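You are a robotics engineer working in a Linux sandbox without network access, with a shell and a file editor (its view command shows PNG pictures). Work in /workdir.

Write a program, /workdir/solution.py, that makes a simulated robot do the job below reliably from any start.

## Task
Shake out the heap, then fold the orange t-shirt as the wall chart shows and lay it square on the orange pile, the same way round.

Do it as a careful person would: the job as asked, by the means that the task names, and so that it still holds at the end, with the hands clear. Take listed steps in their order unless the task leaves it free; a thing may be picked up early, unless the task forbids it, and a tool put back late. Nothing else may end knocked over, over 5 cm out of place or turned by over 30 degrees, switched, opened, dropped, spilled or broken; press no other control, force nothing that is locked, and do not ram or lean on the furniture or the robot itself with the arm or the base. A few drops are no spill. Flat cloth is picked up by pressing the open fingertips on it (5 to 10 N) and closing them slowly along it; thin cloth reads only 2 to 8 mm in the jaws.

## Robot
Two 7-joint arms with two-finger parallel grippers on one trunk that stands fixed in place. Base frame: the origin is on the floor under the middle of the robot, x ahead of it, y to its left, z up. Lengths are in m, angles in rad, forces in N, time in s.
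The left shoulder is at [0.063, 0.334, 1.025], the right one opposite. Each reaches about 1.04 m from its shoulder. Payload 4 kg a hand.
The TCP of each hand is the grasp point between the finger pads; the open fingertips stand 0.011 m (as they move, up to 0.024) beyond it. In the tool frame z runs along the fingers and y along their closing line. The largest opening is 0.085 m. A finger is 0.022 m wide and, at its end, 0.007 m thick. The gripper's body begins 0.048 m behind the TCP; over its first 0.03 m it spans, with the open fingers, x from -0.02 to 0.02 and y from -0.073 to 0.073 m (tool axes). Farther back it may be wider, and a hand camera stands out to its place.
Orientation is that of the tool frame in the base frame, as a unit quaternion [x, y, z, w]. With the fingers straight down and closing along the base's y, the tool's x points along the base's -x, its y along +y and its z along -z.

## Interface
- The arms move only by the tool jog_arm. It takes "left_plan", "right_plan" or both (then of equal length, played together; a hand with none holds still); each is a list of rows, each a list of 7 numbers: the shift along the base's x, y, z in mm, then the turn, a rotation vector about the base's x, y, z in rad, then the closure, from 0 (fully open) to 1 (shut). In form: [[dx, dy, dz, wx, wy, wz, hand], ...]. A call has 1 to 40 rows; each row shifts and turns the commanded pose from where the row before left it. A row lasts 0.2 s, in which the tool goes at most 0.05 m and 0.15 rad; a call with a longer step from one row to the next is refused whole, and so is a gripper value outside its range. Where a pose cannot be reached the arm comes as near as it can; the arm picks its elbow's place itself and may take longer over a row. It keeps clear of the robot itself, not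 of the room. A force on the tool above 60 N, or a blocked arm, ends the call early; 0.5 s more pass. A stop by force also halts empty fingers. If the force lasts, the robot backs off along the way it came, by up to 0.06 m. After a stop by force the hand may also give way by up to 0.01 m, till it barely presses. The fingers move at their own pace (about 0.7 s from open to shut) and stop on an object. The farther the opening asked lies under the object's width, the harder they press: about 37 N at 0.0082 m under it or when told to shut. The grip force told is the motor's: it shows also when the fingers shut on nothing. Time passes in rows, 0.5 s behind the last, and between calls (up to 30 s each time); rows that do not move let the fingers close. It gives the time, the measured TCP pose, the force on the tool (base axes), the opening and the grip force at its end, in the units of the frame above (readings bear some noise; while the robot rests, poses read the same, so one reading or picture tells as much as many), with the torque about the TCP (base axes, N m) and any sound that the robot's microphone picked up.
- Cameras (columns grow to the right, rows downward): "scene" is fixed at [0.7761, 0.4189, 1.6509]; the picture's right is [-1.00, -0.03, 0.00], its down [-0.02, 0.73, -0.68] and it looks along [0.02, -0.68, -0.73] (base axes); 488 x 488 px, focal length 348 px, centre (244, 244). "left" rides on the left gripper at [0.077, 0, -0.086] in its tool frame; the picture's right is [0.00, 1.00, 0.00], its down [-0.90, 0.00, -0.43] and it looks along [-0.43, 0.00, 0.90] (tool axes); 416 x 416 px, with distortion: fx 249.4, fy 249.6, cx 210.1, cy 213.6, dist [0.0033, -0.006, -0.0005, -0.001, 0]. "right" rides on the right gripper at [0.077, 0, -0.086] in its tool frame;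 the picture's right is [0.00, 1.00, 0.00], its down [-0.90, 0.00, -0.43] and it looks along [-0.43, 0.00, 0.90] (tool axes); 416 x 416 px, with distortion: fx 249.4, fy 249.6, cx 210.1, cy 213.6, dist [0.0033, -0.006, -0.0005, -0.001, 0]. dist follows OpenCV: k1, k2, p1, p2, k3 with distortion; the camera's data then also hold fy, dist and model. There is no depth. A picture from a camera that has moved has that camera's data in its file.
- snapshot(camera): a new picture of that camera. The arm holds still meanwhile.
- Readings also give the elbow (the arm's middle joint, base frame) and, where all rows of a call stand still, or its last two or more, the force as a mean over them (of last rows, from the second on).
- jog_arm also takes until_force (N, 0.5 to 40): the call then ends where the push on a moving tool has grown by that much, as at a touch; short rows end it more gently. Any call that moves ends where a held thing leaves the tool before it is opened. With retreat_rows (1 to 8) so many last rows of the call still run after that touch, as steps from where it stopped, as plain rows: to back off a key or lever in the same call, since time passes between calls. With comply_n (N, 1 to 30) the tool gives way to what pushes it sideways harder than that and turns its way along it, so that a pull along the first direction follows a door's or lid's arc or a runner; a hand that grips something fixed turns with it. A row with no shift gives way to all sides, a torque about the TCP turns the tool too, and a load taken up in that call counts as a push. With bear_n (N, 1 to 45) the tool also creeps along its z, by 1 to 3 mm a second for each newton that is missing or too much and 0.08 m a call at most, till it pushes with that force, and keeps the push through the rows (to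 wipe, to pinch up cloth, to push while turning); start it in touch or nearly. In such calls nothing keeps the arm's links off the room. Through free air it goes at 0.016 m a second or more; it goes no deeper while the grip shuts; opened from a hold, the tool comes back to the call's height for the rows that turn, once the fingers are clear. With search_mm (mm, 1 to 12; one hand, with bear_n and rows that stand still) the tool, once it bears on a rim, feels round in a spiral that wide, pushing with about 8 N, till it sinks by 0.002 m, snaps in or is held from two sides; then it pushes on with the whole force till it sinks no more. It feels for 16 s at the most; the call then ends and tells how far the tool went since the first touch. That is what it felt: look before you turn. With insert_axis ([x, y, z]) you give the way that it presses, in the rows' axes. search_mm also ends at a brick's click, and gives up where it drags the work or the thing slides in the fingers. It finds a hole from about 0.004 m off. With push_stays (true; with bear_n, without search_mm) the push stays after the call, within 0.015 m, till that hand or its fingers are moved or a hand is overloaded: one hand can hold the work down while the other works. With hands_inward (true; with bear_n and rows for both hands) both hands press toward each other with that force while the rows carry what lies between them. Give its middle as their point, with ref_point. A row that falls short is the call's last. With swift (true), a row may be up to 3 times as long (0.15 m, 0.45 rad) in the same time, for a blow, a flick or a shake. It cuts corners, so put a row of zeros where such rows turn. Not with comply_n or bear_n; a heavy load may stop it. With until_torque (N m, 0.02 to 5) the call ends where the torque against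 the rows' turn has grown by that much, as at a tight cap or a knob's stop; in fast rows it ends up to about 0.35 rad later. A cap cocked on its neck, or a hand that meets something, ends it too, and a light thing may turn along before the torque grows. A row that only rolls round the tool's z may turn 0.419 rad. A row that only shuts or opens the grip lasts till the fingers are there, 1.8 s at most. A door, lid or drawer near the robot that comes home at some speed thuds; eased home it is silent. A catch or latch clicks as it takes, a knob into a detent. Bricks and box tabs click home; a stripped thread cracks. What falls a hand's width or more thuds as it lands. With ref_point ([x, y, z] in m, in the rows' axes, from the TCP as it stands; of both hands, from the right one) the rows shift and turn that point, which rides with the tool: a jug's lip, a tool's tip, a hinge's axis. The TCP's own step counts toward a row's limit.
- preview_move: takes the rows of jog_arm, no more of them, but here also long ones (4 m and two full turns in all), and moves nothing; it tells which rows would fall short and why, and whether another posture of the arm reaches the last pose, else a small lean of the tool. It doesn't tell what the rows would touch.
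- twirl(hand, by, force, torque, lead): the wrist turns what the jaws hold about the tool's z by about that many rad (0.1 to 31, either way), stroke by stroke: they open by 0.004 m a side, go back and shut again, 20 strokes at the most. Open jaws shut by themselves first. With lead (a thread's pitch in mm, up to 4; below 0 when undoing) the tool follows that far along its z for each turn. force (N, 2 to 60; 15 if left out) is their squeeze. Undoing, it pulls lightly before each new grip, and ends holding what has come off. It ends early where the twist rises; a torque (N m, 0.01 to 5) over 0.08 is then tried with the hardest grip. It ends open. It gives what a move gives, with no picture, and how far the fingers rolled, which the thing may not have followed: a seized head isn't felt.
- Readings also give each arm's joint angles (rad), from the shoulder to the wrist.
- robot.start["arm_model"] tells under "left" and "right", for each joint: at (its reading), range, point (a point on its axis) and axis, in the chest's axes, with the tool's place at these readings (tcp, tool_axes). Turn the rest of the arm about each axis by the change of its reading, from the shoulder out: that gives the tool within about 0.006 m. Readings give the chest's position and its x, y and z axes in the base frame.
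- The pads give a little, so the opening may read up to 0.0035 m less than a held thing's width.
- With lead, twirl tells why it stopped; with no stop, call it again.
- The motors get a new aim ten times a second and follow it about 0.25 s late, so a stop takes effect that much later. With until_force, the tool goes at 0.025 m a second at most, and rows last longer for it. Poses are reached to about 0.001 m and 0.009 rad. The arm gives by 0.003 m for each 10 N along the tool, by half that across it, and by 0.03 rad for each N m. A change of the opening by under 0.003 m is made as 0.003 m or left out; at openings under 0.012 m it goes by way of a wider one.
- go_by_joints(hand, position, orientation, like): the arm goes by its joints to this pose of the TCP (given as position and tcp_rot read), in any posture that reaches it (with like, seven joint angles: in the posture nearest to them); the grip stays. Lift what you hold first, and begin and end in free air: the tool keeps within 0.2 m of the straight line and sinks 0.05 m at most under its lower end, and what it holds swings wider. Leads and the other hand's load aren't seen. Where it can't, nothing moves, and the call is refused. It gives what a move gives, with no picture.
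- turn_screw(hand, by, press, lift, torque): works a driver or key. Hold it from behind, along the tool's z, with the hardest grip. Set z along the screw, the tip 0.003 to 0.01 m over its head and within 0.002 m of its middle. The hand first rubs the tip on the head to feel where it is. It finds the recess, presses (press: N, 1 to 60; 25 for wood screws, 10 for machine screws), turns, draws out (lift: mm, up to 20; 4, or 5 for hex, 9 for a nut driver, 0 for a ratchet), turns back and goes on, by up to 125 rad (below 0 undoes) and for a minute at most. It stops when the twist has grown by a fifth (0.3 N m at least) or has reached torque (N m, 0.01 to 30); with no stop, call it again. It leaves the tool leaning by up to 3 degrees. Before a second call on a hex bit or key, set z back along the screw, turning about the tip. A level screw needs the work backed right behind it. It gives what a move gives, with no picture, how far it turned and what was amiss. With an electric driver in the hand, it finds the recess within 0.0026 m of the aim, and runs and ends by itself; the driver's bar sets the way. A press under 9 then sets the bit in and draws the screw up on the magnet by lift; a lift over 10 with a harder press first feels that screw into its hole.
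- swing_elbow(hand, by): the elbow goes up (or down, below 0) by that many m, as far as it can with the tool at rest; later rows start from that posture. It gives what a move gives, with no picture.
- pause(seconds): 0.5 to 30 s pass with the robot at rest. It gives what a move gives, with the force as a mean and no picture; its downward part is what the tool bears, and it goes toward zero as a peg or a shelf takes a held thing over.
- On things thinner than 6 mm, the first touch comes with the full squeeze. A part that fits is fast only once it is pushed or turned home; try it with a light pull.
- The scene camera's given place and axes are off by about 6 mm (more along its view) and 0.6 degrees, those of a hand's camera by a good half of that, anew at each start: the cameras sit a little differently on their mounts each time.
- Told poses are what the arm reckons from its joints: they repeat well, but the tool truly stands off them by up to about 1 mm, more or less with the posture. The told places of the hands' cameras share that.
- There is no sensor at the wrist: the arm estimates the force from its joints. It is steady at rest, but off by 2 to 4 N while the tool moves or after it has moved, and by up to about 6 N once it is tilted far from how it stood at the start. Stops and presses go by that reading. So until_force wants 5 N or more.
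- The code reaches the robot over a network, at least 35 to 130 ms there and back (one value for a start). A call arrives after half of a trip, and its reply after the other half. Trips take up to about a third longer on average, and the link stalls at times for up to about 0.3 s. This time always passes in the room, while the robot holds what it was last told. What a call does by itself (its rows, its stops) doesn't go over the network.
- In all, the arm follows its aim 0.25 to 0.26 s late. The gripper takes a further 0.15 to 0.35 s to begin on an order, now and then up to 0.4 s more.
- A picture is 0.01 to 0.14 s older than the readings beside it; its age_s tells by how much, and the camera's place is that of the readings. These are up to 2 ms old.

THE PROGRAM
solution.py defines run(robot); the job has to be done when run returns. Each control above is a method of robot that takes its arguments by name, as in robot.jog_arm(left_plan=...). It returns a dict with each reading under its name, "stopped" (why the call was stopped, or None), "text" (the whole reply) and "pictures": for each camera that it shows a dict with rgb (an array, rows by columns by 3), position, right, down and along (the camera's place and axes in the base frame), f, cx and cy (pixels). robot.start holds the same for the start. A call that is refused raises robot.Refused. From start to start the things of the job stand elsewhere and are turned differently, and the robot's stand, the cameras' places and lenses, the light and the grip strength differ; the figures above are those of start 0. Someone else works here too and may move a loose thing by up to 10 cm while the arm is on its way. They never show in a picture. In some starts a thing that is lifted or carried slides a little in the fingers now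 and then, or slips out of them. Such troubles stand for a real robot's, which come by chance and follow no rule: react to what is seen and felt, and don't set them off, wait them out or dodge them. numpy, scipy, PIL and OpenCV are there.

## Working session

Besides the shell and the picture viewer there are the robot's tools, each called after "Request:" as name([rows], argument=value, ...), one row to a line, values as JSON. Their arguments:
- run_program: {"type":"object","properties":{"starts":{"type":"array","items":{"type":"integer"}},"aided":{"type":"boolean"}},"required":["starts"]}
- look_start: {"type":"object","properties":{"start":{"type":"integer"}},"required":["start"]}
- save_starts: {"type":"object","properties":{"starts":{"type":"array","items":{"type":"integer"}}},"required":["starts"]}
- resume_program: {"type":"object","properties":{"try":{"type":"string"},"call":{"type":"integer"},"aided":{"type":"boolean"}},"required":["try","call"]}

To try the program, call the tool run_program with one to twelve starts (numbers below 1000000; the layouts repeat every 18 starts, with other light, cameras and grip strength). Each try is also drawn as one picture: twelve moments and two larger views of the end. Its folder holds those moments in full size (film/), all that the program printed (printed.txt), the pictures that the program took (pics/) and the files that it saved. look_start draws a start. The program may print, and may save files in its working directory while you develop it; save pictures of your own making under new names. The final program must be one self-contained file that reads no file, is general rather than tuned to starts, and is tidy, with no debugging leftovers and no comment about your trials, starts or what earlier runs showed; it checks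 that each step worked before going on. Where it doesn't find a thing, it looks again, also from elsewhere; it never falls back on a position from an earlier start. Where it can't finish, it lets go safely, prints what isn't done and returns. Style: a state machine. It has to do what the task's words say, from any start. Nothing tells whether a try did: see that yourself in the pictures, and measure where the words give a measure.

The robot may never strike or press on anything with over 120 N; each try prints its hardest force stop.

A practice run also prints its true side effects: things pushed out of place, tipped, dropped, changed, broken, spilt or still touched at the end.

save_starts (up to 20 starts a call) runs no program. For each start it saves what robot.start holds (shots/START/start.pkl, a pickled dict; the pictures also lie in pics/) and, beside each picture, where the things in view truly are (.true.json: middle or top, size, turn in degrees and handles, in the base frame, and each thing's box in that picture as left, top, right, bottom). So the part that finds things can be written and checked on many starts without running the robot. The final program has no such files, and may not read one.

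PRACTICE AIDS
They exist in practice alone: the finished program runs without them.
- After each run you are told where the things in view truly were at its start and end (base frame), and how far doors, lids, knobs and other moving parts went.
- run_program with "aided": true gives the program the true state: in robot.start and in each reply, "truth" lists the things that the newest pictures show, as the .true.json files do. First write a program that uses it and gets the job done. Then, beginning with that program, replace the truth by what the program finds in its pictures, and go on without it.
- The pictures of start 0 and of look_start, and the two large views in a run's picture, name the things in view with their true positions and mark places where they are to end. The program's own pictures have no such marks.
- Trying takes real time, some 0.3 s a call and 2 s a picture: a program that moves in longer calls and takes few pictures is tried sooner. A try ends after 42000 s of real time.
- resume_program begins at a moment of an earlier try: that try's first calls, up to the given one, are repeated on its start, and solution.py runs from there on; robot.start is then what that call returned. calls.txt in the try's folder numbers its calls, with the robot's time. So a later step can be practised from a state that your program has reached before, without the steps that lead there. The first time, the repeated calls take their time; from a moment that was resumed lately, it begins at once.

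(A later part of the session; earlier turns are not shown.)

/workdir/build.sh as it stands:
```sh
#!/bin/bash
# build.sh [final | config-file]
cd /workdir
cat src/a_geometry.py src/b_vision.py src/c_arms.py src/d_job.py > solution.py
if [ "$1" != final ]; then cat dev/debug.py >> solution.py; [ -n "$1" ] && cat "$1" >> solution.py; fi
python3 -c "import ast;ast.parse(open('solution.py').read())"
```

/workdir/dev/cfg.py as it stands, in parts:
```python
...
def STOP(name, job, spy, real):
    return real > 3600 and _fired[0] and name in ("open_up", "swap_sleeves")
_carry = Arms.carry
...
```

View /workdir/m.png

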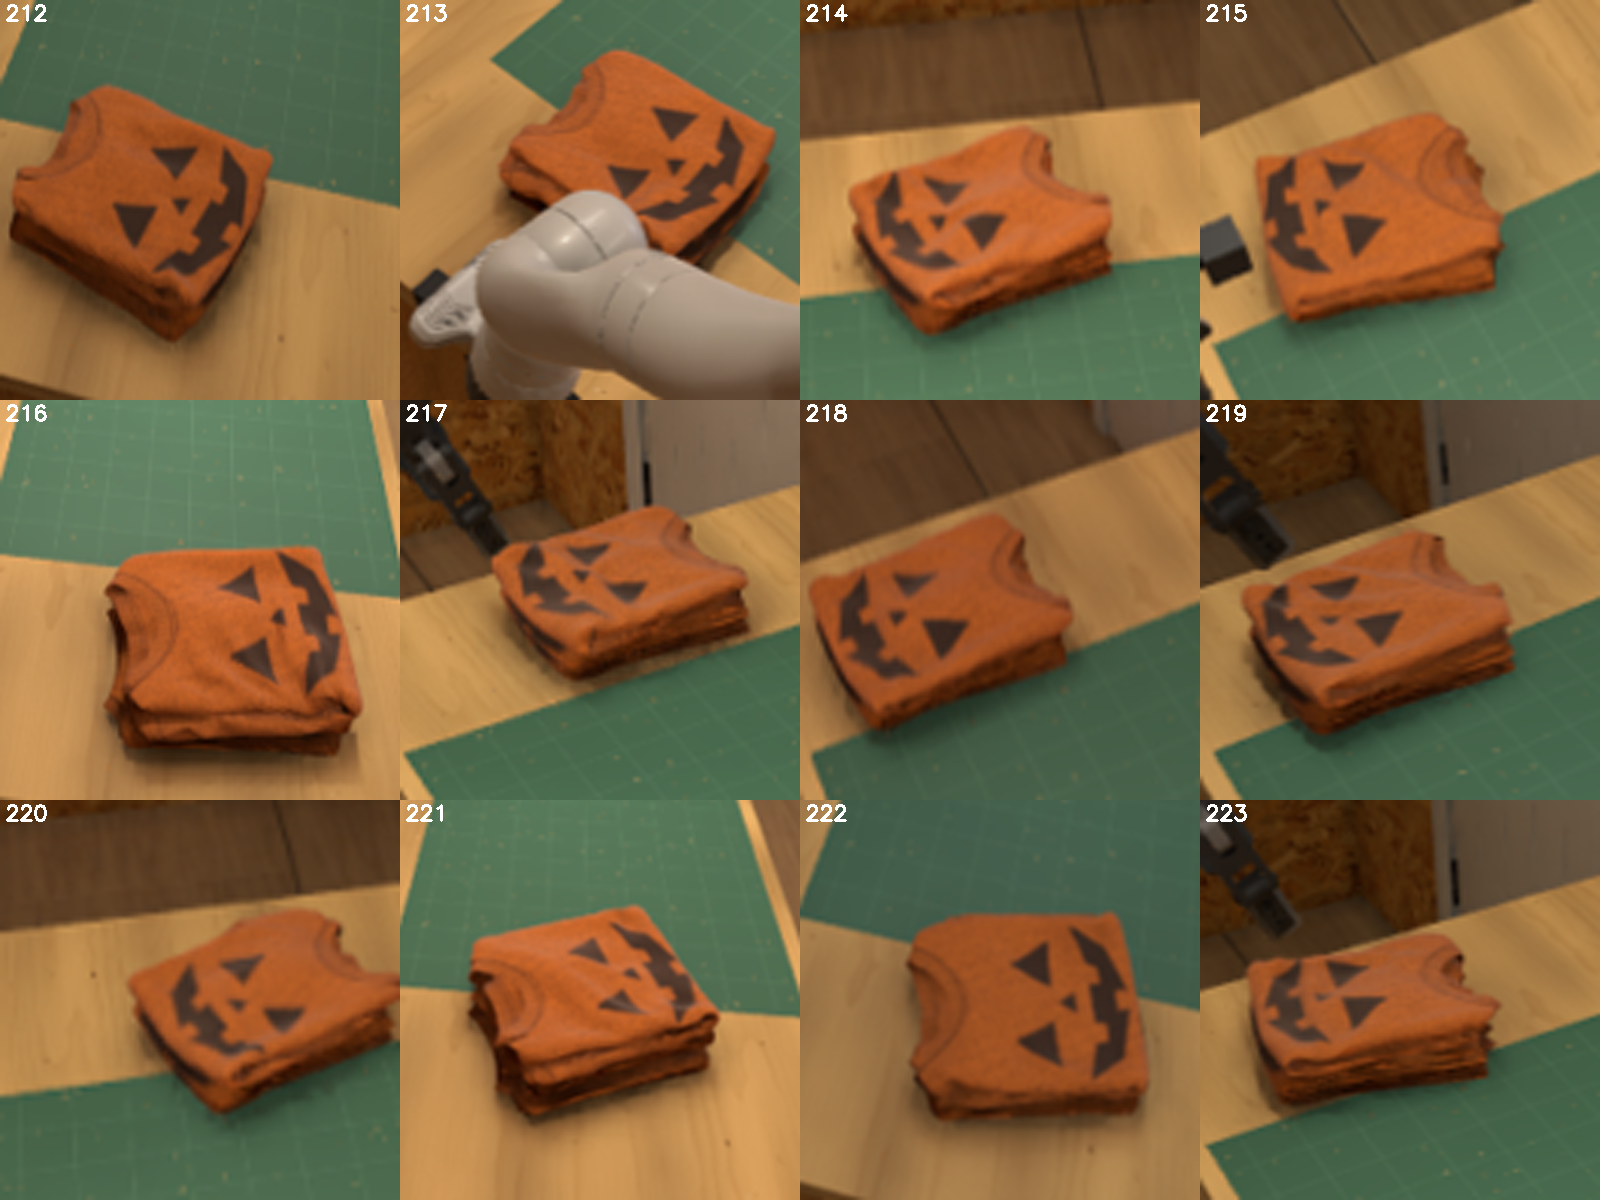

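```bash
cd /workdir && sed -i 's/real > 3600 and/real > 9000 and/' dev/cfg.py && ./build.sh dev/cfg.py && cat dev/debug.py && cat summ.sh
```

```text
# ================= development only =================
import sys, time, traceback, pickle
_LOG = open("log.txt", "w"); _T0 = time.time(); _print = print
def log(*a):
    _LOG.write(" ".join(str(x) for x in a) + "\n"); _LOG.flush()
def print(*a):
    log("PRINT", *a); _print(*a)
def fmt(v):
    if isinstance(v, Frame): return "F(%.3f %.3f %.0fdeg)" % (*v.origin, np.degrees(v.angle))
    if isinstance(v, Cloth): return "Cloth(%.3f p%.0f)" % (v.area, v.print.sum() * 0.04)
    if isinstance(v, HeldPair): return "Pair(%.3f %.2f)" % (v.span, v.angle)
    if isinstance(v, (bool, np.bool_)): return str(bool(v))
    if isinstance(v, (float, int, np.floating)): return "%.3f" % v
    if isinstance(v, np.ndarray) and v.size <= 16: return str(np.round(v, 3).tolist()).replace(" ", "")
    return None
class Enough(Exception): pass
class Spy:
    def __init__(self, robot):
        self.r, self.start, self.Refused, self.n, self.clock, self.truth = robot, robot.start, robot.Refused, BASE, robot.start.get("clock", 0), None
    def __getattr__(self, name):
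        def call(**k):
            try:
                R = getattr(self.r, name)(**k)
            except self.r.Refused as e:
                log("      ! REFUSED", name, str(e)[:200]); raise
            self.n += 1; self.clock = R.get("clock", self.clock)
            f, who = sys._getframe(1), []
            while f and f.f_code.co_name != "run":
                who.append(f.f_code.co_name); f = f.f_back
            who = [w for w in who if w not in ("play", "move")]
            if name == "snapshot":
                s = next((t for t in R.get("truth") or [] if t["name"] == "orange t-shirt"), None); self.truth = s
                self.pile = [t for t in R.get("truth") or [] if t["name"].startswith("folded")]
                if s: log("  #%d snap" % self.n, k["camera"], str({q: s[q] for q in ("own_corners", "neck", "lies_open", "top_z")}).replace(" ", ""))
                return R
            hands = [h for h in HANDS if h + "_plan" in k or k.get("hand") == h]
            log("  #%d [%.0f/%.0f] %s" % (self.n, time.time() - _T0, self.clock, "<".join(who[:2])), *["| %s %s F%s w%.1f q%s" % (h[0], np.round(R[h + "_position"], 3).tolist(), np.round(R[h + "_ft_force"]).astype(int).tolist(), R[h + "_grip_width"] * 1000, np.round(R[h + "_joint angles"], 1).tolist()) for h in hands])
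            for line in R["text"].split("\n"):
                if not line.startswith(("clock", "left_", "right_", "chest", "stops so far")) and "joints allow" not in line:
                    log("      !", line[:220])
            if "carry" in who and who[who.index("carry") + 1] in PEEK:
                for cam in PEEK[who[who.index("carry") + 1]]:
                    self.snapshot(camera=cam)
            return R
        return call
_cloth_init = Cloth.__init__; _count = [0]; _spy = [None]; _state = [""]
def _init(self, *a, **k):
    _cloth_init(self, *a, **k)
    if a[2] is BESIDE_MAT and _state[0] == "assess": return
    im = self.image.copy()
    cs, _ = cv2.findContours(np.uint8(self.mask), cv2.RETR_EXTERNAL, cv2.CHAIN_APPROX_NONE)
    if _spy[0].truth:
        for i, p in enumerate(_spy[0].truth["own_corners"] + [_spy[0].truth["neck"]]):
            c = tuple(int(round(v)) for v in cells_of(np.array(p[:2]))); cv2.circle(im, c, 2, (0, 255, 255), -1); cv2.putText(im, str(i), (c[0] + 4, c[1]), 0, 0.4, (0, 255, 255), 1)
    cv2.imwrite("v%03d_%s.png" % (_spy[0].n, _state[0]), im[..., ::-1])
Cloth.__init__ = _init
STATES = "survey shake_out assess open_up swap_sleeves spread fold_left slide_over fold_right fold_hem turn_over inspect take_off recover".split()
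def _profile(frame, event, arg):
    name = frame.f_code.co_name
    if event == "call" and name in STATES and isinstance(frame.f_locals.get("self"), Job):
        _state[0] = name; log("STATE %s at #%d [%.0f/%.0f]" % (name, _spy[0].n, time.time() - _T0, _spy[0].clock))
    if event == "return" and (name in STATES or name in WATCH) and "self" in frame.f_locals:
        log("   = %s -> %s" % (name, getattr(arg, "__name__", fmt(arg))), *["%s=%s" % (k, fmt(v)) for k, v in frame.f_locals.items() if fmt(v)], *(["pile=%s" % fmt(frame.f_locals["self"].pile)] if name in STATES else []))
def _guard(name):
    f = getattr(Job, name)
    def g(self, *a):
        if name != "recover":
            if STOP(name, self, _spy[0], time.time() - _T0): raise Enough(name)
            pickle.dump({k: (v.origin, v.angle) if isinstance(v, Frame) else v for k, v in vars(self).items() if k not in ("robot", "arms", "shirt")}, open("job_%03d_%s.pkl" % (_spy[0].n, name), "wb"))
        return f(self, *a)
    g.__name__ = name
    setattr(Job, name, g)
for _n in STATES:
    if hasattr(Job, _n): _guard(_n)
def run(robot):
    _spy[0] = spy = Spy(robot)
    job = Job(spy)
    if ENTRY:
        for k, v in ENTRY[1].items():
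            setattr(job, k, Frame(*v) if k in ("pile", "hem") and v is not None else np.array(v) if k == "mount" else v)
        def entry():
            for h in HANDS:
                if job.arms.width(h) < 0.015: job.arms.pose[h] = job.arms.pose[h].shifted(opening=0.0)
            return getattr(job, ENTRY[0])
        job.survey = entry
    sys.setprofile(_profile)
    try:
        job.run()
    except Enough as e:
        sys.setprofile(None); print("dev stop before", e)
    except Exception:
        sys.setprofile(None); print(traceback.format_exc())
    sys.setprofile(None)
    log("mount", np.round(job.mount * 1000, 1), "true pile", [(t["centre"], t["yaw"]) for t in getattr(spy, "pile", [])])
    AFTER(job)
def side_look(job):
    if _state[0] in ("inspect", "relay"):
        p = job.pile
        job.arms.travel("right", Pose([*p.at(0.13, -0.27), 0.85, p.angle + np.pi / 2, 0, 1.3, 0.08]))
        job.robot.snapshot(camera="right")
BASE, ENTRY, PEEK, WATCH, AFTER = 0, None, {}, ("see_left_fold",), side_look
STOP = lambda name, job, spy, real: False
#!/bin/bash
# summ.sh RUN : states, inspection numbers and upsets of each try
for d in $(ls -d runs/$1_* | awk -F start '{print $2" "$0}' | sort -n | cut -d' ' -f2); do
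echo -n "${d##*start}: "; grep -E '^STATE' $d/log.txt | awk '{printf "%s ", $2}' | sed 's/survey //; s/shake_out/SH/g; s/open_up assess/o/g; s/swap_sleeves/swap/g; s/spread assess/sp/g; s/fold_left/L/g; s/slide_over/s/g; s/fold_right/R/g; s/fold_hem/H/g; s/turn_over/T/g; s/inspect inspect/I/g; s/inspect/I/g'
grep "= inspect.*beyond" $d/log.txt | grep -oE "(beyond|offset|turn)=[^ ]*" | tr '\n' ' '; echo
grep -E "^PRINT [a-z_ ]+:" $d/log.txt | cut -c1-130; grep "      !" $d/log.txt | grep -v "force on the tool changed\|held thing left" | cut -c1-190
done
```

Request:
run_program(starts=[127,128,129,139,143,145,147,157,161,163,165,175], aided=true)

```text
start 127: the program ran to its end; ended at 1193 s after 431 calls; force stops 0; side effects: none; picture: runs/033_start127/film.png
truly, at the start (base frame, m): orange t-shirt middle [0.521, -0.337, 0.775], its own corners (two of the hem, then the upper outer ends) [[0.528, -0.293, 0.741], [0.548, -0.343, 0.742], [0.531, -0.452, 0.741], [0.463, -0.297, 0.741]], the middle of its top edge [0.521, -0.366, 0.796], 18% lying open; folded orange t-shirt middle [0.701, 0.025, 0.771], turned -87.0 degrees; folded orange t-shirt middle [0.712, 0.031, 0.75], turned -89.0 degrees
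truly, at the end (base frame, m): orange t-shirt middle [0.693, 0.024, 0.794], its own corners (two of the hem, then the upper outer ends) [[0.805, 0.092, 0.788], [0.799, -0.021, 0.795], [0.729, 0.011, 0.79], [0.738, 0.036, 0.796]], the middle of its top edge [0.8, 0.03, 0.789], 26% lying open; folded orange t-shirt middle [0.701, 0.026, 0.771], turned -87.0 degrees; folded orange t-shirt middle [0.712, 0.031, 0.75], turned -89.0 degrees
shake_out: the right hand does not hold the shirt
The shirt lies folded on the pile.

start 128: the program ran to its end; ended at 731 s after 257 calls; force stops 0; side effects: none; picture: runs/033_start128/film.png
truly, at the start (base frame, m): orange t-shirt middle [0.524, -0.341, 0.772], its own corners (two of the hem, then the upper outer ends) [[0.445, -0.345, 0.741], [0.517, -0.336, 0.741], [0.573, -0.439, 0.741], [0.469, -0.264, 0.741]], the middle of its top edge [0.608, -0.363, 0.745], 21% lying open; folded orange t-shirt middle [0.581, -0.001, 0.771], turned -86.0 degrees; folded orange t-shirt middle [0.593, 0.005, 0.75], turned -89.0 degrees
truly, at the end (base frame, m): orange t-shirt middle [0.575, -0.001, 0.794], its own corners (two of the hem, then the upper outer ends) [[0.679, 0.066, 0.787], [0.678, -0.032, 0.79], [0.616, -0.008, 0.788], [0.63, 0.021, 0.795]], the middle of its top edge [0.682, 0.002, 0.783], 26% lying open; folded orange t-shirt middle [0.581, -0.001, 0.771], turned -86.0 degrees; folded orange t-shirt middle [0.593, 0.005, 0.75], turned -89.0 degrees
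swap_sleeves: the left hand does not hold the shirt
The shirt lies folded on the pile.

start 129: the program ran to its end; ended at 165 s after 67 calls; force stops 0; side effects: fair tee on the floor; picture: runs/033_start129/film.png
truly, at the start (base frame, m): orange t-shirt middle [0.521, -0.337, 0.775], its own corners (two of the hem, then the upper outer ends) [[0.528, -0.293, 0.741], [0.548, -0.343, 0.742], [0.531, -0.453, 0.741], [0.463, -0.297, 0.741]], the middle of its top edge [0.52, -0.367, 0.796], 18% lying open; folded orange t-shirt middle [0.607, -0.037, 0.771], turned -89.0 degrees; folded orange t-shirt middle [0.617, -0.033, 0.75], turned -92.0 degrees; pumpkin lid middle [0.686, -0.865, 0.777], turned -90.0 degrees
truly, at the end (base frame, m): orange t-shirt middle [0.341, -0.24, 0.024], its own corners (two of the hem, then the upper outer ends) [[0.338, -0.159, 0.057], [0.324, -0.336, 0.01], [0.386, -0.201, 0.001], [0.201, -0.269, 0.002]], the middle of its top edge [0.314, -0.16, 0.012], 23% lying open; folded orange t-shirt middle [0.607, -0.037, 0.771], turned -89.0 degrees; folded orange t-shirt middle [0.617, -0.033, 0.75], turned -92.0 degrees
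spread: the right hand does not hold the shirt
Not done: the shirt is not in sight.

start 139: the program ran to its end; ended at 550 s after 190 calls; force stops 0; side effects: none; picture: runs/033_start139/film.png
truly, at the start (base frame, m): orange t-shirt middle [0.521, -0.337, 0.775], its own corners (two of the hem, then the upper outer ends) [[0.528, -0.293, 0.741], [0.548, -0.343, 0.742], [0.531, -0.452, 0.741], [0.463, -0.297, 0.741]], the middle of its top edge [0.521, -0.366, 0.796], 18% lying open; folded orange t-shirt middle [0.66, -0.031, 0.771], turned -115.0 degrees; folded orange t-shirt middle [0.669, -0.026, 0.75], turned -117.0 degrees
truly, at the end (base frame, m): orange t-shirt middle [0.655, -0.03, 0.797], its own corners (two of the hem, then the upper outer ends) [[0.783, -0.005, 0.796], [0.724, -0.117, 0.788], [0.643, -0.067, 0.793], [0.721, -0.01, 0.795]], the middle of its top edge [0.745, -0.079, 0.786], 27% lying open
spread: the left hand does not hold the shirt
The shirt lies folded on the pile.

start 143: the program ran to its end; ended at 814 s after 282 calls; force stops 0; side effects: none; picture: runs/033_start143/film.png
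truly, at the start (base frame, m): orange t-shirt middle [0.521, -0.337, 0.775], its own corners (two of the hem, then the upper outer ends) [[0.528, -0.293, 0.741], [0.548, -0.343, 0.742], [0.531, -0.452, 0.741], [0.463, -0.297, 0.741]], the middle of its top edge [0.521, -0.366, 0.796], 18% lying open; folded orange t-shirt middle [0.614, -0.041, 0.771], turned -102.0 degrees; folded orange t-shirt middle [0.623, -0.042, 0.75], turned -105.0 degrees
truly, at the end (base frame, m): orange t-shirt middle [0.601, -0.038, 0.795], its own corners (two of the hem, then the upper outer ends) [[0.724, 0.008, 0.79], [0.688, -0.09, 0.791], [0.617, -0.058, 0.794], [0.619, -0.073, 0.81]], the middle of its top edge [0.704, -0.055, 0.785], 26% lying open; folded orange t-shirt middle [0.614, -0.041, 0.771], turned -102.0 degrees
fold_left: the left hand does not hold the shirt
The shirt lies folded on the pile.

start 145: the program ran to its end; ended at 650 s after 232 calls; force stops 0; side effects: none; picture: runs/033_start145/film.png
truly, at the start (base frame, m): orange t-shirt middle [0.521, -0.337, 0.775], its own corners (two of the hem, then the upper outer ends) [[0.528, -0.293, 0.741], [0.548, -0.343, 0.742], [0.531, -0.453, 0.741], [0.463, -0.297, 0.741]], the middle of its top edge [0.52, -0.367, 0.796], 18% lying open; folded orange t-shirt middle [0.701, 0.025, 0.771], turned -87.0 degrees; folded orange t-shirt middle [0.712, 0.031, 0.75], turned -89.0 degrees
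truly, at the end (base frame, m): orange t-shirt middle [0.689, 0.027, 0.795], its own corners (two of the hem, then the upper outer ends) [[0.794, 0.09, 0.796], [0.784, 0.01, 0.79], [0.728, 0.013, 0.786], [0.732, 0.043, 0.802]], the middle of its top edge [0.797, 0.043, 0.787], 26% lying open; folded orange t-shirt middle [0.701, 0.025, 0.771], turned -87.0 degrees; folded orange t-shirt middle [0.712, 0.031, 0.75], turned -89.0 degrees
fold_right: the right hand does not hold the shirt
The shirt lies folded on the pile.

start 147: the program ran to its end; ended at 1162 s after 380 calls; force stops 0; side effects: none; picture: runs/033_start147/film.png
truly, at the start (base frame, m): orange t-shirt middle [0.521, -0.337, 0.775], its own corners (two of the hem, then the upper outer ends) [[0.528, -0.293, 0.741], [0.548, -0.343, 0.742], [0.531, -0.453, 0.741], [0.463, -0.297, 0.741]], the middle of its top edge [0.52, -0.367, 0.796], 18% lying open; folded orange t-shirt middle [0.607, -0.037, 0.771], turned -89.0 degrees; folded orange t-shirt middle [0.617, -0.033, 0.75], turned -92.0 degrees
truly, at the end (base frame, m): orange t-shirt middle [0.596, -0.038, 0.795], its own corners (two of the hem, then the upper outer ends) [[0.702, 0.007, 0.792], [0.69, -0.081, 0.797], [0.623, -0.047, 0.792], [0.646, -0.018, 0.796]], the middle of its top edge [0.703, -0.032, 0.788], 26% lying open; folded orange t-shirt middle [0.607, -0.037, 0.771], turned -89.0 degrees; folded orange t-shirt middle [0.617, -0.033, 0.75], turned -92.0 degrees
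fold_hem: the left hand does not hold the shirt
The shirt lies folded on the pile.

start 157: the program ran to its end; ended at 1057 s after 368 calls; force stops 0; side effects: none; picture: runs/033_start157/film.png
truly, at the start (base frame, m): orange t-shirt middle [0.521, -0.337, 0.775], its own corners (two of the hem, then the upper outer ends) [[0.528, -0.293, 0.741], [0.548, -0.343, 0.742], [0.531, -0.452, 0.741], [0.463, -0.297, 0.741]], the middle of its top edge [0.521, -0.366, 0.796], 18% lying open; folded orange t-shirt middle [0.66, -0.031, 0.771], turned -115.0 degrees; folded orange t-shirt middle [0.669, -0.026, 0.75], turned -117.0 degrees
truly, at the end (base frame, m): orange t-shirt middle [0.65, -0.03, 0.796], its own corners (two of the hem, then the upper outer ends) [[0.778, -0.004, 0.791], [0.731, -0.104, 0.792], [0.681, -0.022, 0.789], [0.659, -0.052, 0.8]], the middle of its top edge [0.739, -0.076, 0.804], 27% lying open
turn_over: the left hand does not hold the shirt
swap_sleeves: stopped in row 5 (left hand): the held thing left the tool; the commanded pose is now the measured one
The shirt lies folded on the pile.

start 161: the program ran to its end; ended at 812 s after 283 calls; force stops 0; side effects: none; picture: runs/033_start161/film.png
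truly, at the start (base frame, m): orange t-shirt middle [0.521, -0.337, 0.775], its own corners (two of the hem, then the upper outer ends) [[0.528, -0.293, 0.741], [0.548, -0.343, 0.742], [0.531, -0.453, 0.741], [0.463, -0.297, 0.741]], the middle of its top edge [0.52, -0.367, 0.796], 18% lying open; folded orange t-shirt middle [0.614, -0.041, 0.771], turned -102.0 degrees; folded orange t-shirt middle [0.623, -0.042, 0.75], turned -105.0 degrees
truly, at the end (base frame, m): orange t-shirt middle [0.601, -0.035, 0.794], its own corners (two of the hem, then the upper outer ends) [[0.723, -0.001, 0.791], [0.704, -0.127, 0.794], [0.596, -0.028, 0.792], [0.63, -0.041, 0.792]], the middle of its top edge [0.703, -0.057, 0.796], 28% lying open; folded orange t-shirt middle [0.614, -0.041, 0.771], turned -102.0 degrees
turn_over: the right hand does not hold the shirt
The shirt lies folded on the pile.

start 163: the program ran to its end; ended at 992 s after 345 calls; force stops 0; side effects: none; picture: runs/033_start163/film.png
truly, at the start (base frame, m): orange t-shirt middle [0.521, -0.337, 0.775], its own corners (two of the hem, then the upper outer ends) [[0.528, -0.293, 0.741], [0.548, -0.343, 0.742], [0.531, -0.452, 0.741], [0.463, -0.297, 0.741]], the middle of its top edge [0.521, -0.366, 0.796], 18% lying open; folded orange t-shirt middle [0.701, 0.025, 0.771], turned -87.0 degrees; folded orange t-shirt middle [0.712, 0.031, 0.75], turned -89.0 degrees
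truly, at the end (base frame, m): orange t-shirt middle [0.696, 0.025, 0.795], its own corners (two of the hem, then the upper outer ends) [[0.78, 0.123, 0.783], [0.804, -0.057, 0.792], [0.731, 0.042, 0.792], [0.733, 0.01, 0.8]], the middle of its top edge [0.808, 0.02, 0.784], 30% lying open; folded orange t-shirt middle [0.701, 0.025, 0.771], turned -87.0 degrees; folded orange t-shirt middle [0.712, 0.031, 0.75], turned -89.0 degrees
turn_over: the left hand does not hold the shirt
The shirt lies folded on the pile.

start 165: the program ran to its end; ended at 322 s after 118 calls; force stops 0; side effects: none; picture: runs/033_start165/film.png
truly, at the start (base frame, m): orange t-shirt middle [0.521, -0.337, 0.775], its own corners (two of the hem, then the upper outer ends) [[0.528, -0.293, 0.741], [0.548, -0.343, 0.742], [0.531, -0.452, 0.741], [0.463, -0.297, 0.741]], the middle of its top edge [0.521, -0.366, 0.796], 18% lying open; folded orange t-shirt middle [0.607, -0.037, 0.771], turned -89.0 degrees; pumpkin lid middle [0.687, -0.865, 0.777], turned -90.0 degrees; folded orange t-shirt middle [0.617, -0.033, 0.75], turned -92.0 degrees
truly, at the end (base frame, m): orange t-shirt middle [0.617, -0.04, 0.795], its own corners (two of the hem, then the upper outer ends) [[0.723, 0.021, 0.787], [0.732, -0.082, 0.788], [0.641, -0.04, 0.789], [0.672, 0.004, 0.79]], the middle of its top edge [0.727, -0.052, 0.791], 27% lying open; folded orange t-shirt middle [0.607, -0.037, 0.771], turned -89.0 degrees; folded orange t-shirt middle [0.617, -0.033, 0.75], turned -92.0 degrees
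The shirt lies folded on the pile.

start 175: the program ran to its end; ended at 502 s after 173 calls; force stops 0; side effects: none; picture: runs/033_start175/film.png
truly, at the start (base frame, m): orange t-shirt middle [0.521, -0.337, 0.775], its own corners (two of the hem, then the upper outer ends) [[0.528, -0.293, 0.741], [0.548, -0.343, 0.742], [0.531, -0.453, 0.741], [0.463, -0.297, 0.741]], the middle of its top edge [0.52, -0.367, 0.796], 18% lying open; folded orange t-shirt middle [0.66, -0.031, 0.771], turned -115.0 degrees; folded orange t-shirt middle [0.669, -0.026, 0.75], turned -117.0 degrees
truly, at the end (base frame, m): orange t-shirt middle [0.657, -0.028, 0.796], its own corners (two of the hem, then the upper outer ends) [[0.78, 0.023, 0.789], [0.719, -0.12, 0.796], [0.666, -0.051, 0.795], [0.725, -0.017, 0.79]], the middle of its top edge [0.75, -0.079, 0.783], 28% lying open
open_up: the left hand does not hold the shirt
The shirt lies folded on the pile.
```

```bash
cd /workdir && ./build.sh final && md5sum solution.py && ./summ.sh 033; grep -A60 FAULT runs/033_start129/log.txt | cut -c1-260
```

```text
1de7f978147b925d630a7b8b1d0a29c8  solution.py
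127: SH recover SH o o o o SH o SH o o sp L s s R H T I take_off o o o o sp L s s R H T I beyond=0.006 offset=[0.004,-0.016] turn=-0.160 beyond=0.001 offset=[0.001,0.0] turn=0.007 
PRINT shake_out: the right hand does not hold the shirt
128: SH o sp swap recover assess SH o o o sp swap o sp L s s R H T I beyond=-0.000 offset=[0.001,-0.001] turn=0.008 
PRINT swap_sleeves: the left hand does not hold the shirt
129: SH o spread recover assess SH 
PRINT spread: the right hand does not hold the shirt
139: SH o spread recover take_off SH o SH o sp L s s R H T I beyond=0.002 offset=[-0.008,-0.01] turn=-0.025 
PRINT spread: the left hand does not hold the shirt
143: SH o o o sp L recover L assess SH o o sp swap o sp L s s R H T I beyond=0.008 offset=[0.009,0.0] turn=0.055 
PRINT fold_left: the left hand does not hold the shirt
145: SH o sp L s s R recover s SH o o o sp L s s R H T I beyond=-0.002 offset=[0.003,0.004] turn=0.054 
PRINT fold_right: the right hand does not hold the shirt
147: SH o sp L s s R H recover H SH o o o o SH o o swap open_up SH o swap o sp L s s R H T I beyond=0.001 offset=[-0.004,-0.001] turn=-0.002 
PRINT fold_hem: the left hand does not hold the shirt
      ! REFUSED go_by_joints it found no way there; nothing moved
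157: SH o sp L s s R H T recover T SH o SH o open_up SH o o swap recover assess swap open_up SH o sp sp L s s R H T I beyond=0.006 offset=[0.0,-0.013] turn=0.027 
PRINT turn_over: the left hand does not hold the shirt
PRINT swap_sleeves: stopped in row 5 (left hand): the held thing left the tool; the commanded pose is now the measured one
161: SH o sp sp L s s R H T recover take_off SH o o swap o sp L s s R H T I beyond=0.008 offset=[0.011,-0.0] turn=-0.044 
PRINT turn_over: the right hand does not hold the shirt
163: SH o sp L s s R H T recover take_off o SH o SH o o sp swap o sp L s s R H T I beyond=0.010 offset=[-0.012,-0.013] turn=0.015 
PRINT turn_over: the left hand does not hold the shirt
165: SH o sp L s s R H T I beyond=0.011 offset=[-0.012,-0.016] turn=-0.089 
175: SH open_up recover take_off SH o SH o sp L s s R H T I beyond=0.010 offset=[-0.013,-0.004] turn=-0.067 
PRINT open_up: the left hand does not hold the shirt
FAULT ('spread', 1, ['right'], 1)
  #48 [780/130] carry<spread | r [0.34, -0.507, 1.225] F[0, -2, 0] w34.8 q[-0.3, -0.4, 0.2, 1.7, 0.1, 1.2, 0.6]
  #49 [809/132] carry<spread | r [0.34, -0.507, 1.225] F[0, -2, 0] w0.0 q[-0.3, -0.4, 0.2, 1.7, 0.1, 1.2, 0.6]
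  #50 snap scene {'own_corners':[[0.35,-0.254,1.199],[0.403,-0.269,0.911],[0.379,-0.267,0.708],[0.285,-0.22,0.876]],'neck':[0.351,-0.2,0.784],'lies_open':0.09,'top_z':1.214}
   = spread -> None place=[0.733,-0.522] pair=Pair(0.246 0.00) x=0.780 y=-0.388 pile=F(0.721 -0.035 1deg)
PRINT spread: the right hand does not hold the shirt
STATE recover at #50 [810/132]
  #51 [849/136] let_go<attempt | l [0.338, -0.228, 1.335] F[1, -1, 0] w40.0 q[1.1, 0.6, -0.1, 0.3, 0.1, 1.7, -0.4] | r [0.32, -0.496, 1.338] F[-1, -2, 0] w40.0 q[-0.3, -0.3, 0.2, 1.3, 0.1, 1.6, 0.6]
   = recover -> assess lifted=False pile=F(0.721 -0.035 1deg)
STATE assess at #51 [849/136]
  #52 [852/141] travel<picture | l [0.45, 0.301, 1.001] F[2, 0, 0] w40.0 q[0.2, 0.1, 0.1, 2.0, 0.0, 0.8, -0.1]
  #53 [855/144] travel<picture | r [0.492, -0.091, 1.079] F[0, -3, 0] w40.0 q[0.5, 0.1, -0.1, 1.7, 0.1, 0.9, -0.2]
  #54 [856/146] picture<see_pile | r [0.492, -0.091, 1.079] F[0, -3, 0] w85.3 q[0.5, 0.1, -0.0, 1.7, 0.1, 0.9, -0.2]
  #55 snap right {'own_corners':[[0.338,-0.159,0.057],[0.324,-0.336,0.01],[0.386,-0.201,0.001],[0.201,-0.269,0.002]],'neck':[0.314,-0.16,0.012],'lies_open':0.23,'top_z':0.087}
  #56 [858/149] travel<picture | r [0.394, -0.4, 1.18] F[1, -2, 0] w85.3 q[-0.3, -0.2, 0.0, 1.7, -0.1, 1.2, 0.4]
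  #57 [859/150] picture<see_shirt | r [0.394, -0.4, 1.18] F[1, -2, 0] w85.3 q[-0.3, -0.2, 0.0, 1.7, -0.1, 1.2, 0.4]
  #58 snap right {'own_corners':[[0.338,-0.159,0.057],[0.324,-0.336,0.01],[0.386,-0.201,0.001],[0.201,-0.269,0.002]],'neck':[0.314,-0.16,0.012],'lies_open':0.23,'top_z':0.087}
   = assess -> shake_out shirt=Cloth(0.000 p0) pile=F(0.721 -0.035 1deg)
STATE shake_out at #58 [859/150]
  #59 [860/151] picture<see_shirt | r [0.394, -0.4, 1.18] F[1, -2, 0] w85.3 q[-0.3, -0.2, 0.0, 1.7, -0.1, 1.2, 0.4]
  #60 snap right {'own_corners':[[0.338,-0.159,0.057],[0.324,-0.336,0.01],[0.386,-0.201,0.001],[0.201,-0.269,0.002]],'neck':[0.314,-0.16,0.012],'lies_open':0.23,'top_z':0.087}
  #61 [863/156] travel<picture | r [0.508, -0.321, 1.129] F[-1, -2, 0] w85.3 q[0.2, 0.1, -0.0, 1.6, 0.4, 1.2, -1.1]
  #62 [864/157] picture<see_shirt | r [0.508, -0.322, 1.129] F[-1, -2, 0] w85.3 q[0.2, 0.1, -0.0, 1.6, 0.4, 1.2, -1.1]
  #63 snap right {'own_corners':[[0.338,-0.159,0.057],[0.324,-0.336,0.01],[0.386,-0.201,0.001],[0.201,-0.269,0.002]],'neck':[0.314,-0.16,0.012],'lies_open':0.23,'top_z':0.087}
  #64 [867/162] travel<picture | r [0.515, -0.139, 1.18] F[0, -3, -2] w85.3 q[0.3, 0.1, -0.0, 1.4, -0.2, 1.2, 0.4]
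  #65 [868/163] picture<see_shirt | r [0.515, -0.139, 1.179] F[0, -3, -2] w85.3 q[0.3, 0.1, -0.0, 1.4, -0.2, 1.2, 0.4]
  #66 snap right {'own_corners':[[0.338,-0.159,0.057],[0.324,-0.336,0.01],[0.386,-0.201,0.001],[0.201,-0.269,0.002]],'neck':[0.314,-0.16,0.012],'lies_open':0.23,'top_z':0.087}
   = shake_out -> None pile=F(0.721 -0.035 1deg)
  #67 [870/165] travel<clear_hands | r [0.394, -0.401, 1.179] F[2, -4, 0] w85.3 q[-0.3, -0.2, 0.0, 1.7, -0.1, 1.2, 0.4]
PRINT Not done: the shirt is not in sight.
mount [-1.7 -0.4  0.9 -4.9 -0.5  0.8] true pile [([0.607, -0.037, 0.771], -89.0), ([0.617, -0.033, 0.75], -92.0)]
```

View /workdir/runs/033_start129/film.png

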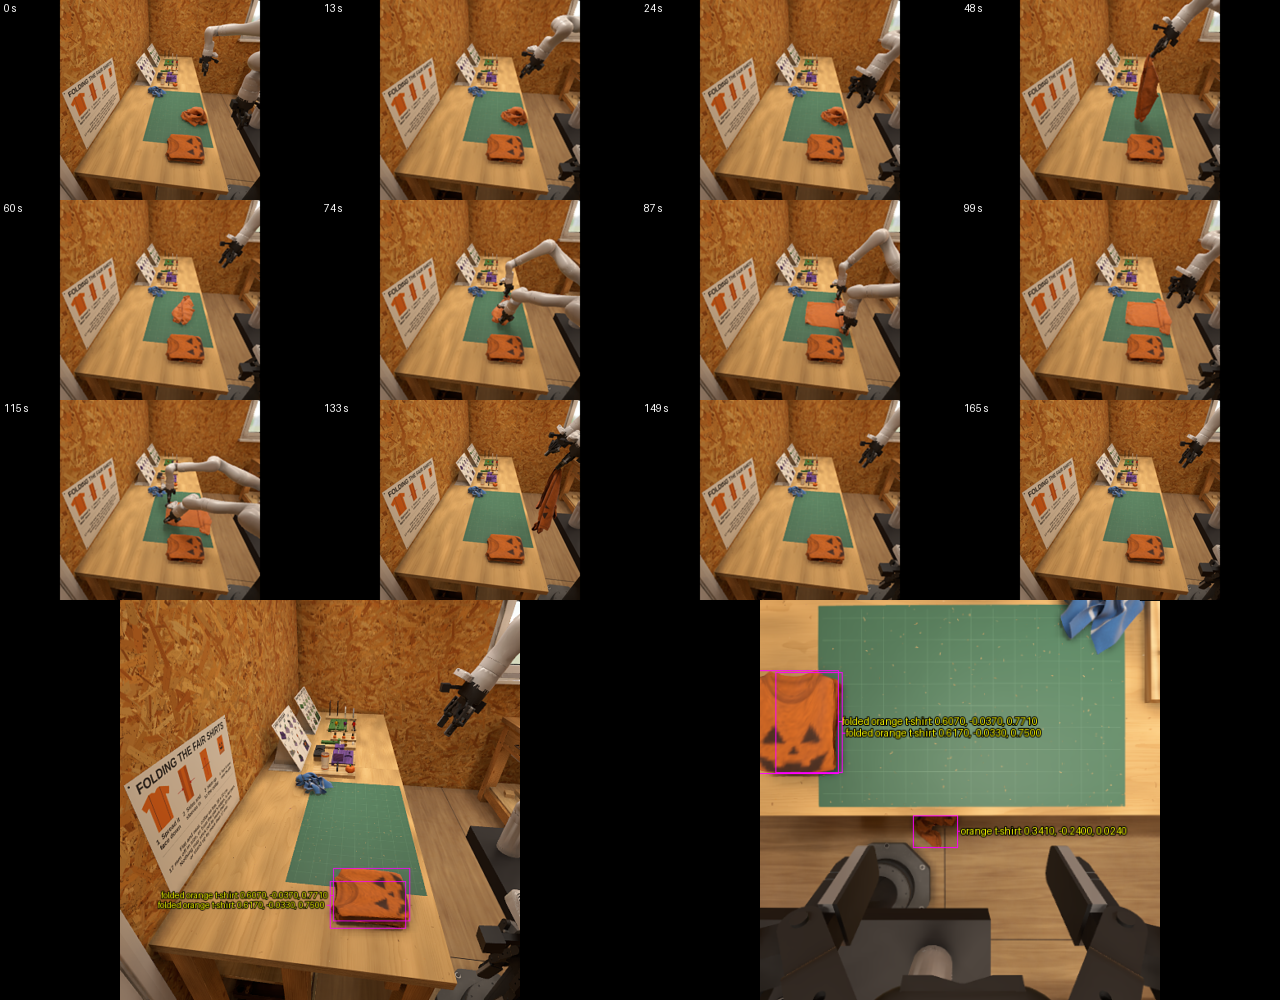

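```bash
cd /workdir && cat dev/final_look.py; python3 dev/final_look.py 033
```

```text
"""final_look.py RUN : last picture of each try from above in the true pile frame, with edge measures"""
import sys,pickle
exec(open('/workdir/dev/offline.py').read())
ims=[];R=[]
for d in sorted(glob.glob('/workdir/runs/%s_*'%sys.argv[1]),key=lambda d:int(d.split('start')[1])):
    n=int(d.split('start')[1]); fs=sorted(glob.glob(d+'/pics/*_right.png')); mount=mount_error([load(f) for f in fs[:4]])
    pile=truth_pile(n); cam=Camera(load(fs[-1]),mount)
    c=Cloth(cam,PILE_TOP+.015,BESIDE_MAT); top=Cloth(cam,PILE_TOP+.022,BESIDE_MAT)
    g=np.arange(-150,150)*.001; P=pile.at(.1125+g[:,None,None],-g[None,15:-15,None]); cells=np.float32(cells_of(P))
    im=cv2.remap(top.image,cells[...,0],cells[...,1],cv2.INTER_CUBIC); im=cv2.resize(im,None,fx=1.5,fy=1.5,interpolation=cv2.INTER_CUBIC)
    cv2.rectangle(im,(int(1.5*(135-94.5)),int(1.5*(150-114.5))),(int(1.5*(135+94.5)),int(1.5*(150+114.5))),(255,255,255),1); cv2.line(im,(202,0),(202,50),(255,255,255))
    cv2.putText(im,str(n),(3,18),0,.7,(255,255,255),2); ims.append(im)
    de,ac=pile.local(c.points); e=np.array([-de.min()-.002,de.max()-.227,ac.max()-.0945,-ac.min()-.0945])
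    f=face_frame(Cloth(cam,PILE_TOP+.028,BESIDE_MAT),.012)
    print(n,'beyond collar/fold/left/right mm',(e*1e3).round().astype(int),'eyes',None if f is None else ((np.array(pile.local(f.at(EYE_DEPTH)))*1e3).round().astype(int),round(np.degrees(wrap(f.angle-pile.angle)),1)))
while len(ims)%4: ims.append(ims[0]*0)
Image.fromarray(np.vstack([np.hstack(ims[i:i+4]) for i in range(0,len(ims),4)])).save('/workdir/m.png')
127 beyond collar/fold/left/right mm [-6 -9 -1 -2] eyes (array([134,   0]), np.float64(0.4))
128 beyond collar/fold/left/right mm [-5 -7 -2 -5] eyes (array([132,  -1]), np.float64(0.2))
129 beyond collar/fold/left/right mm [-15 -12 -12  -8] eyes (array([150,  -5]), np.float64(0.0))
139 beyond collar/fold/left/right mm [-1 -6  1 -1] eyes (array([124, -10]), np.float64(-0.9))
143 beyond collar/fold/left/right mm [-12  -5   5  -3] eyes (array([141,   0]), np.float64(2.5))
145 beyond collar/fold/left/right mm [-5 -5 -3 -6] eyes (array([136,   4]), np.float64(3.1))
147 beyond collar/fold/left/right mm [-8 -3  0 -1] eyes (array([128,   0]), np.float64(-0.1))
157 beyond collar/fold/left/right mm [-9 -6  5  1] eyes (array([134, -13]), np.float64(1.8))
161 beyond collar/fold/left/right mm [-12  -5   4  -2] eyes (array([145,  -1]), np.float64(-3.0))
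163 beyond collar/fold/left/right mm [ 6 -9  8  9] eyes (array([121, -13]), np.float64(0.8))
165 beyond collar/fold/left/right mm [  9 -13  -6   0] eyes (array([119, -15]), np.float64(-4.8))
175 beyond collar/fold/left/right mm [ 2 -8  7 -1] eyes (array([120,  -4]), np.float64(-3.9))
```

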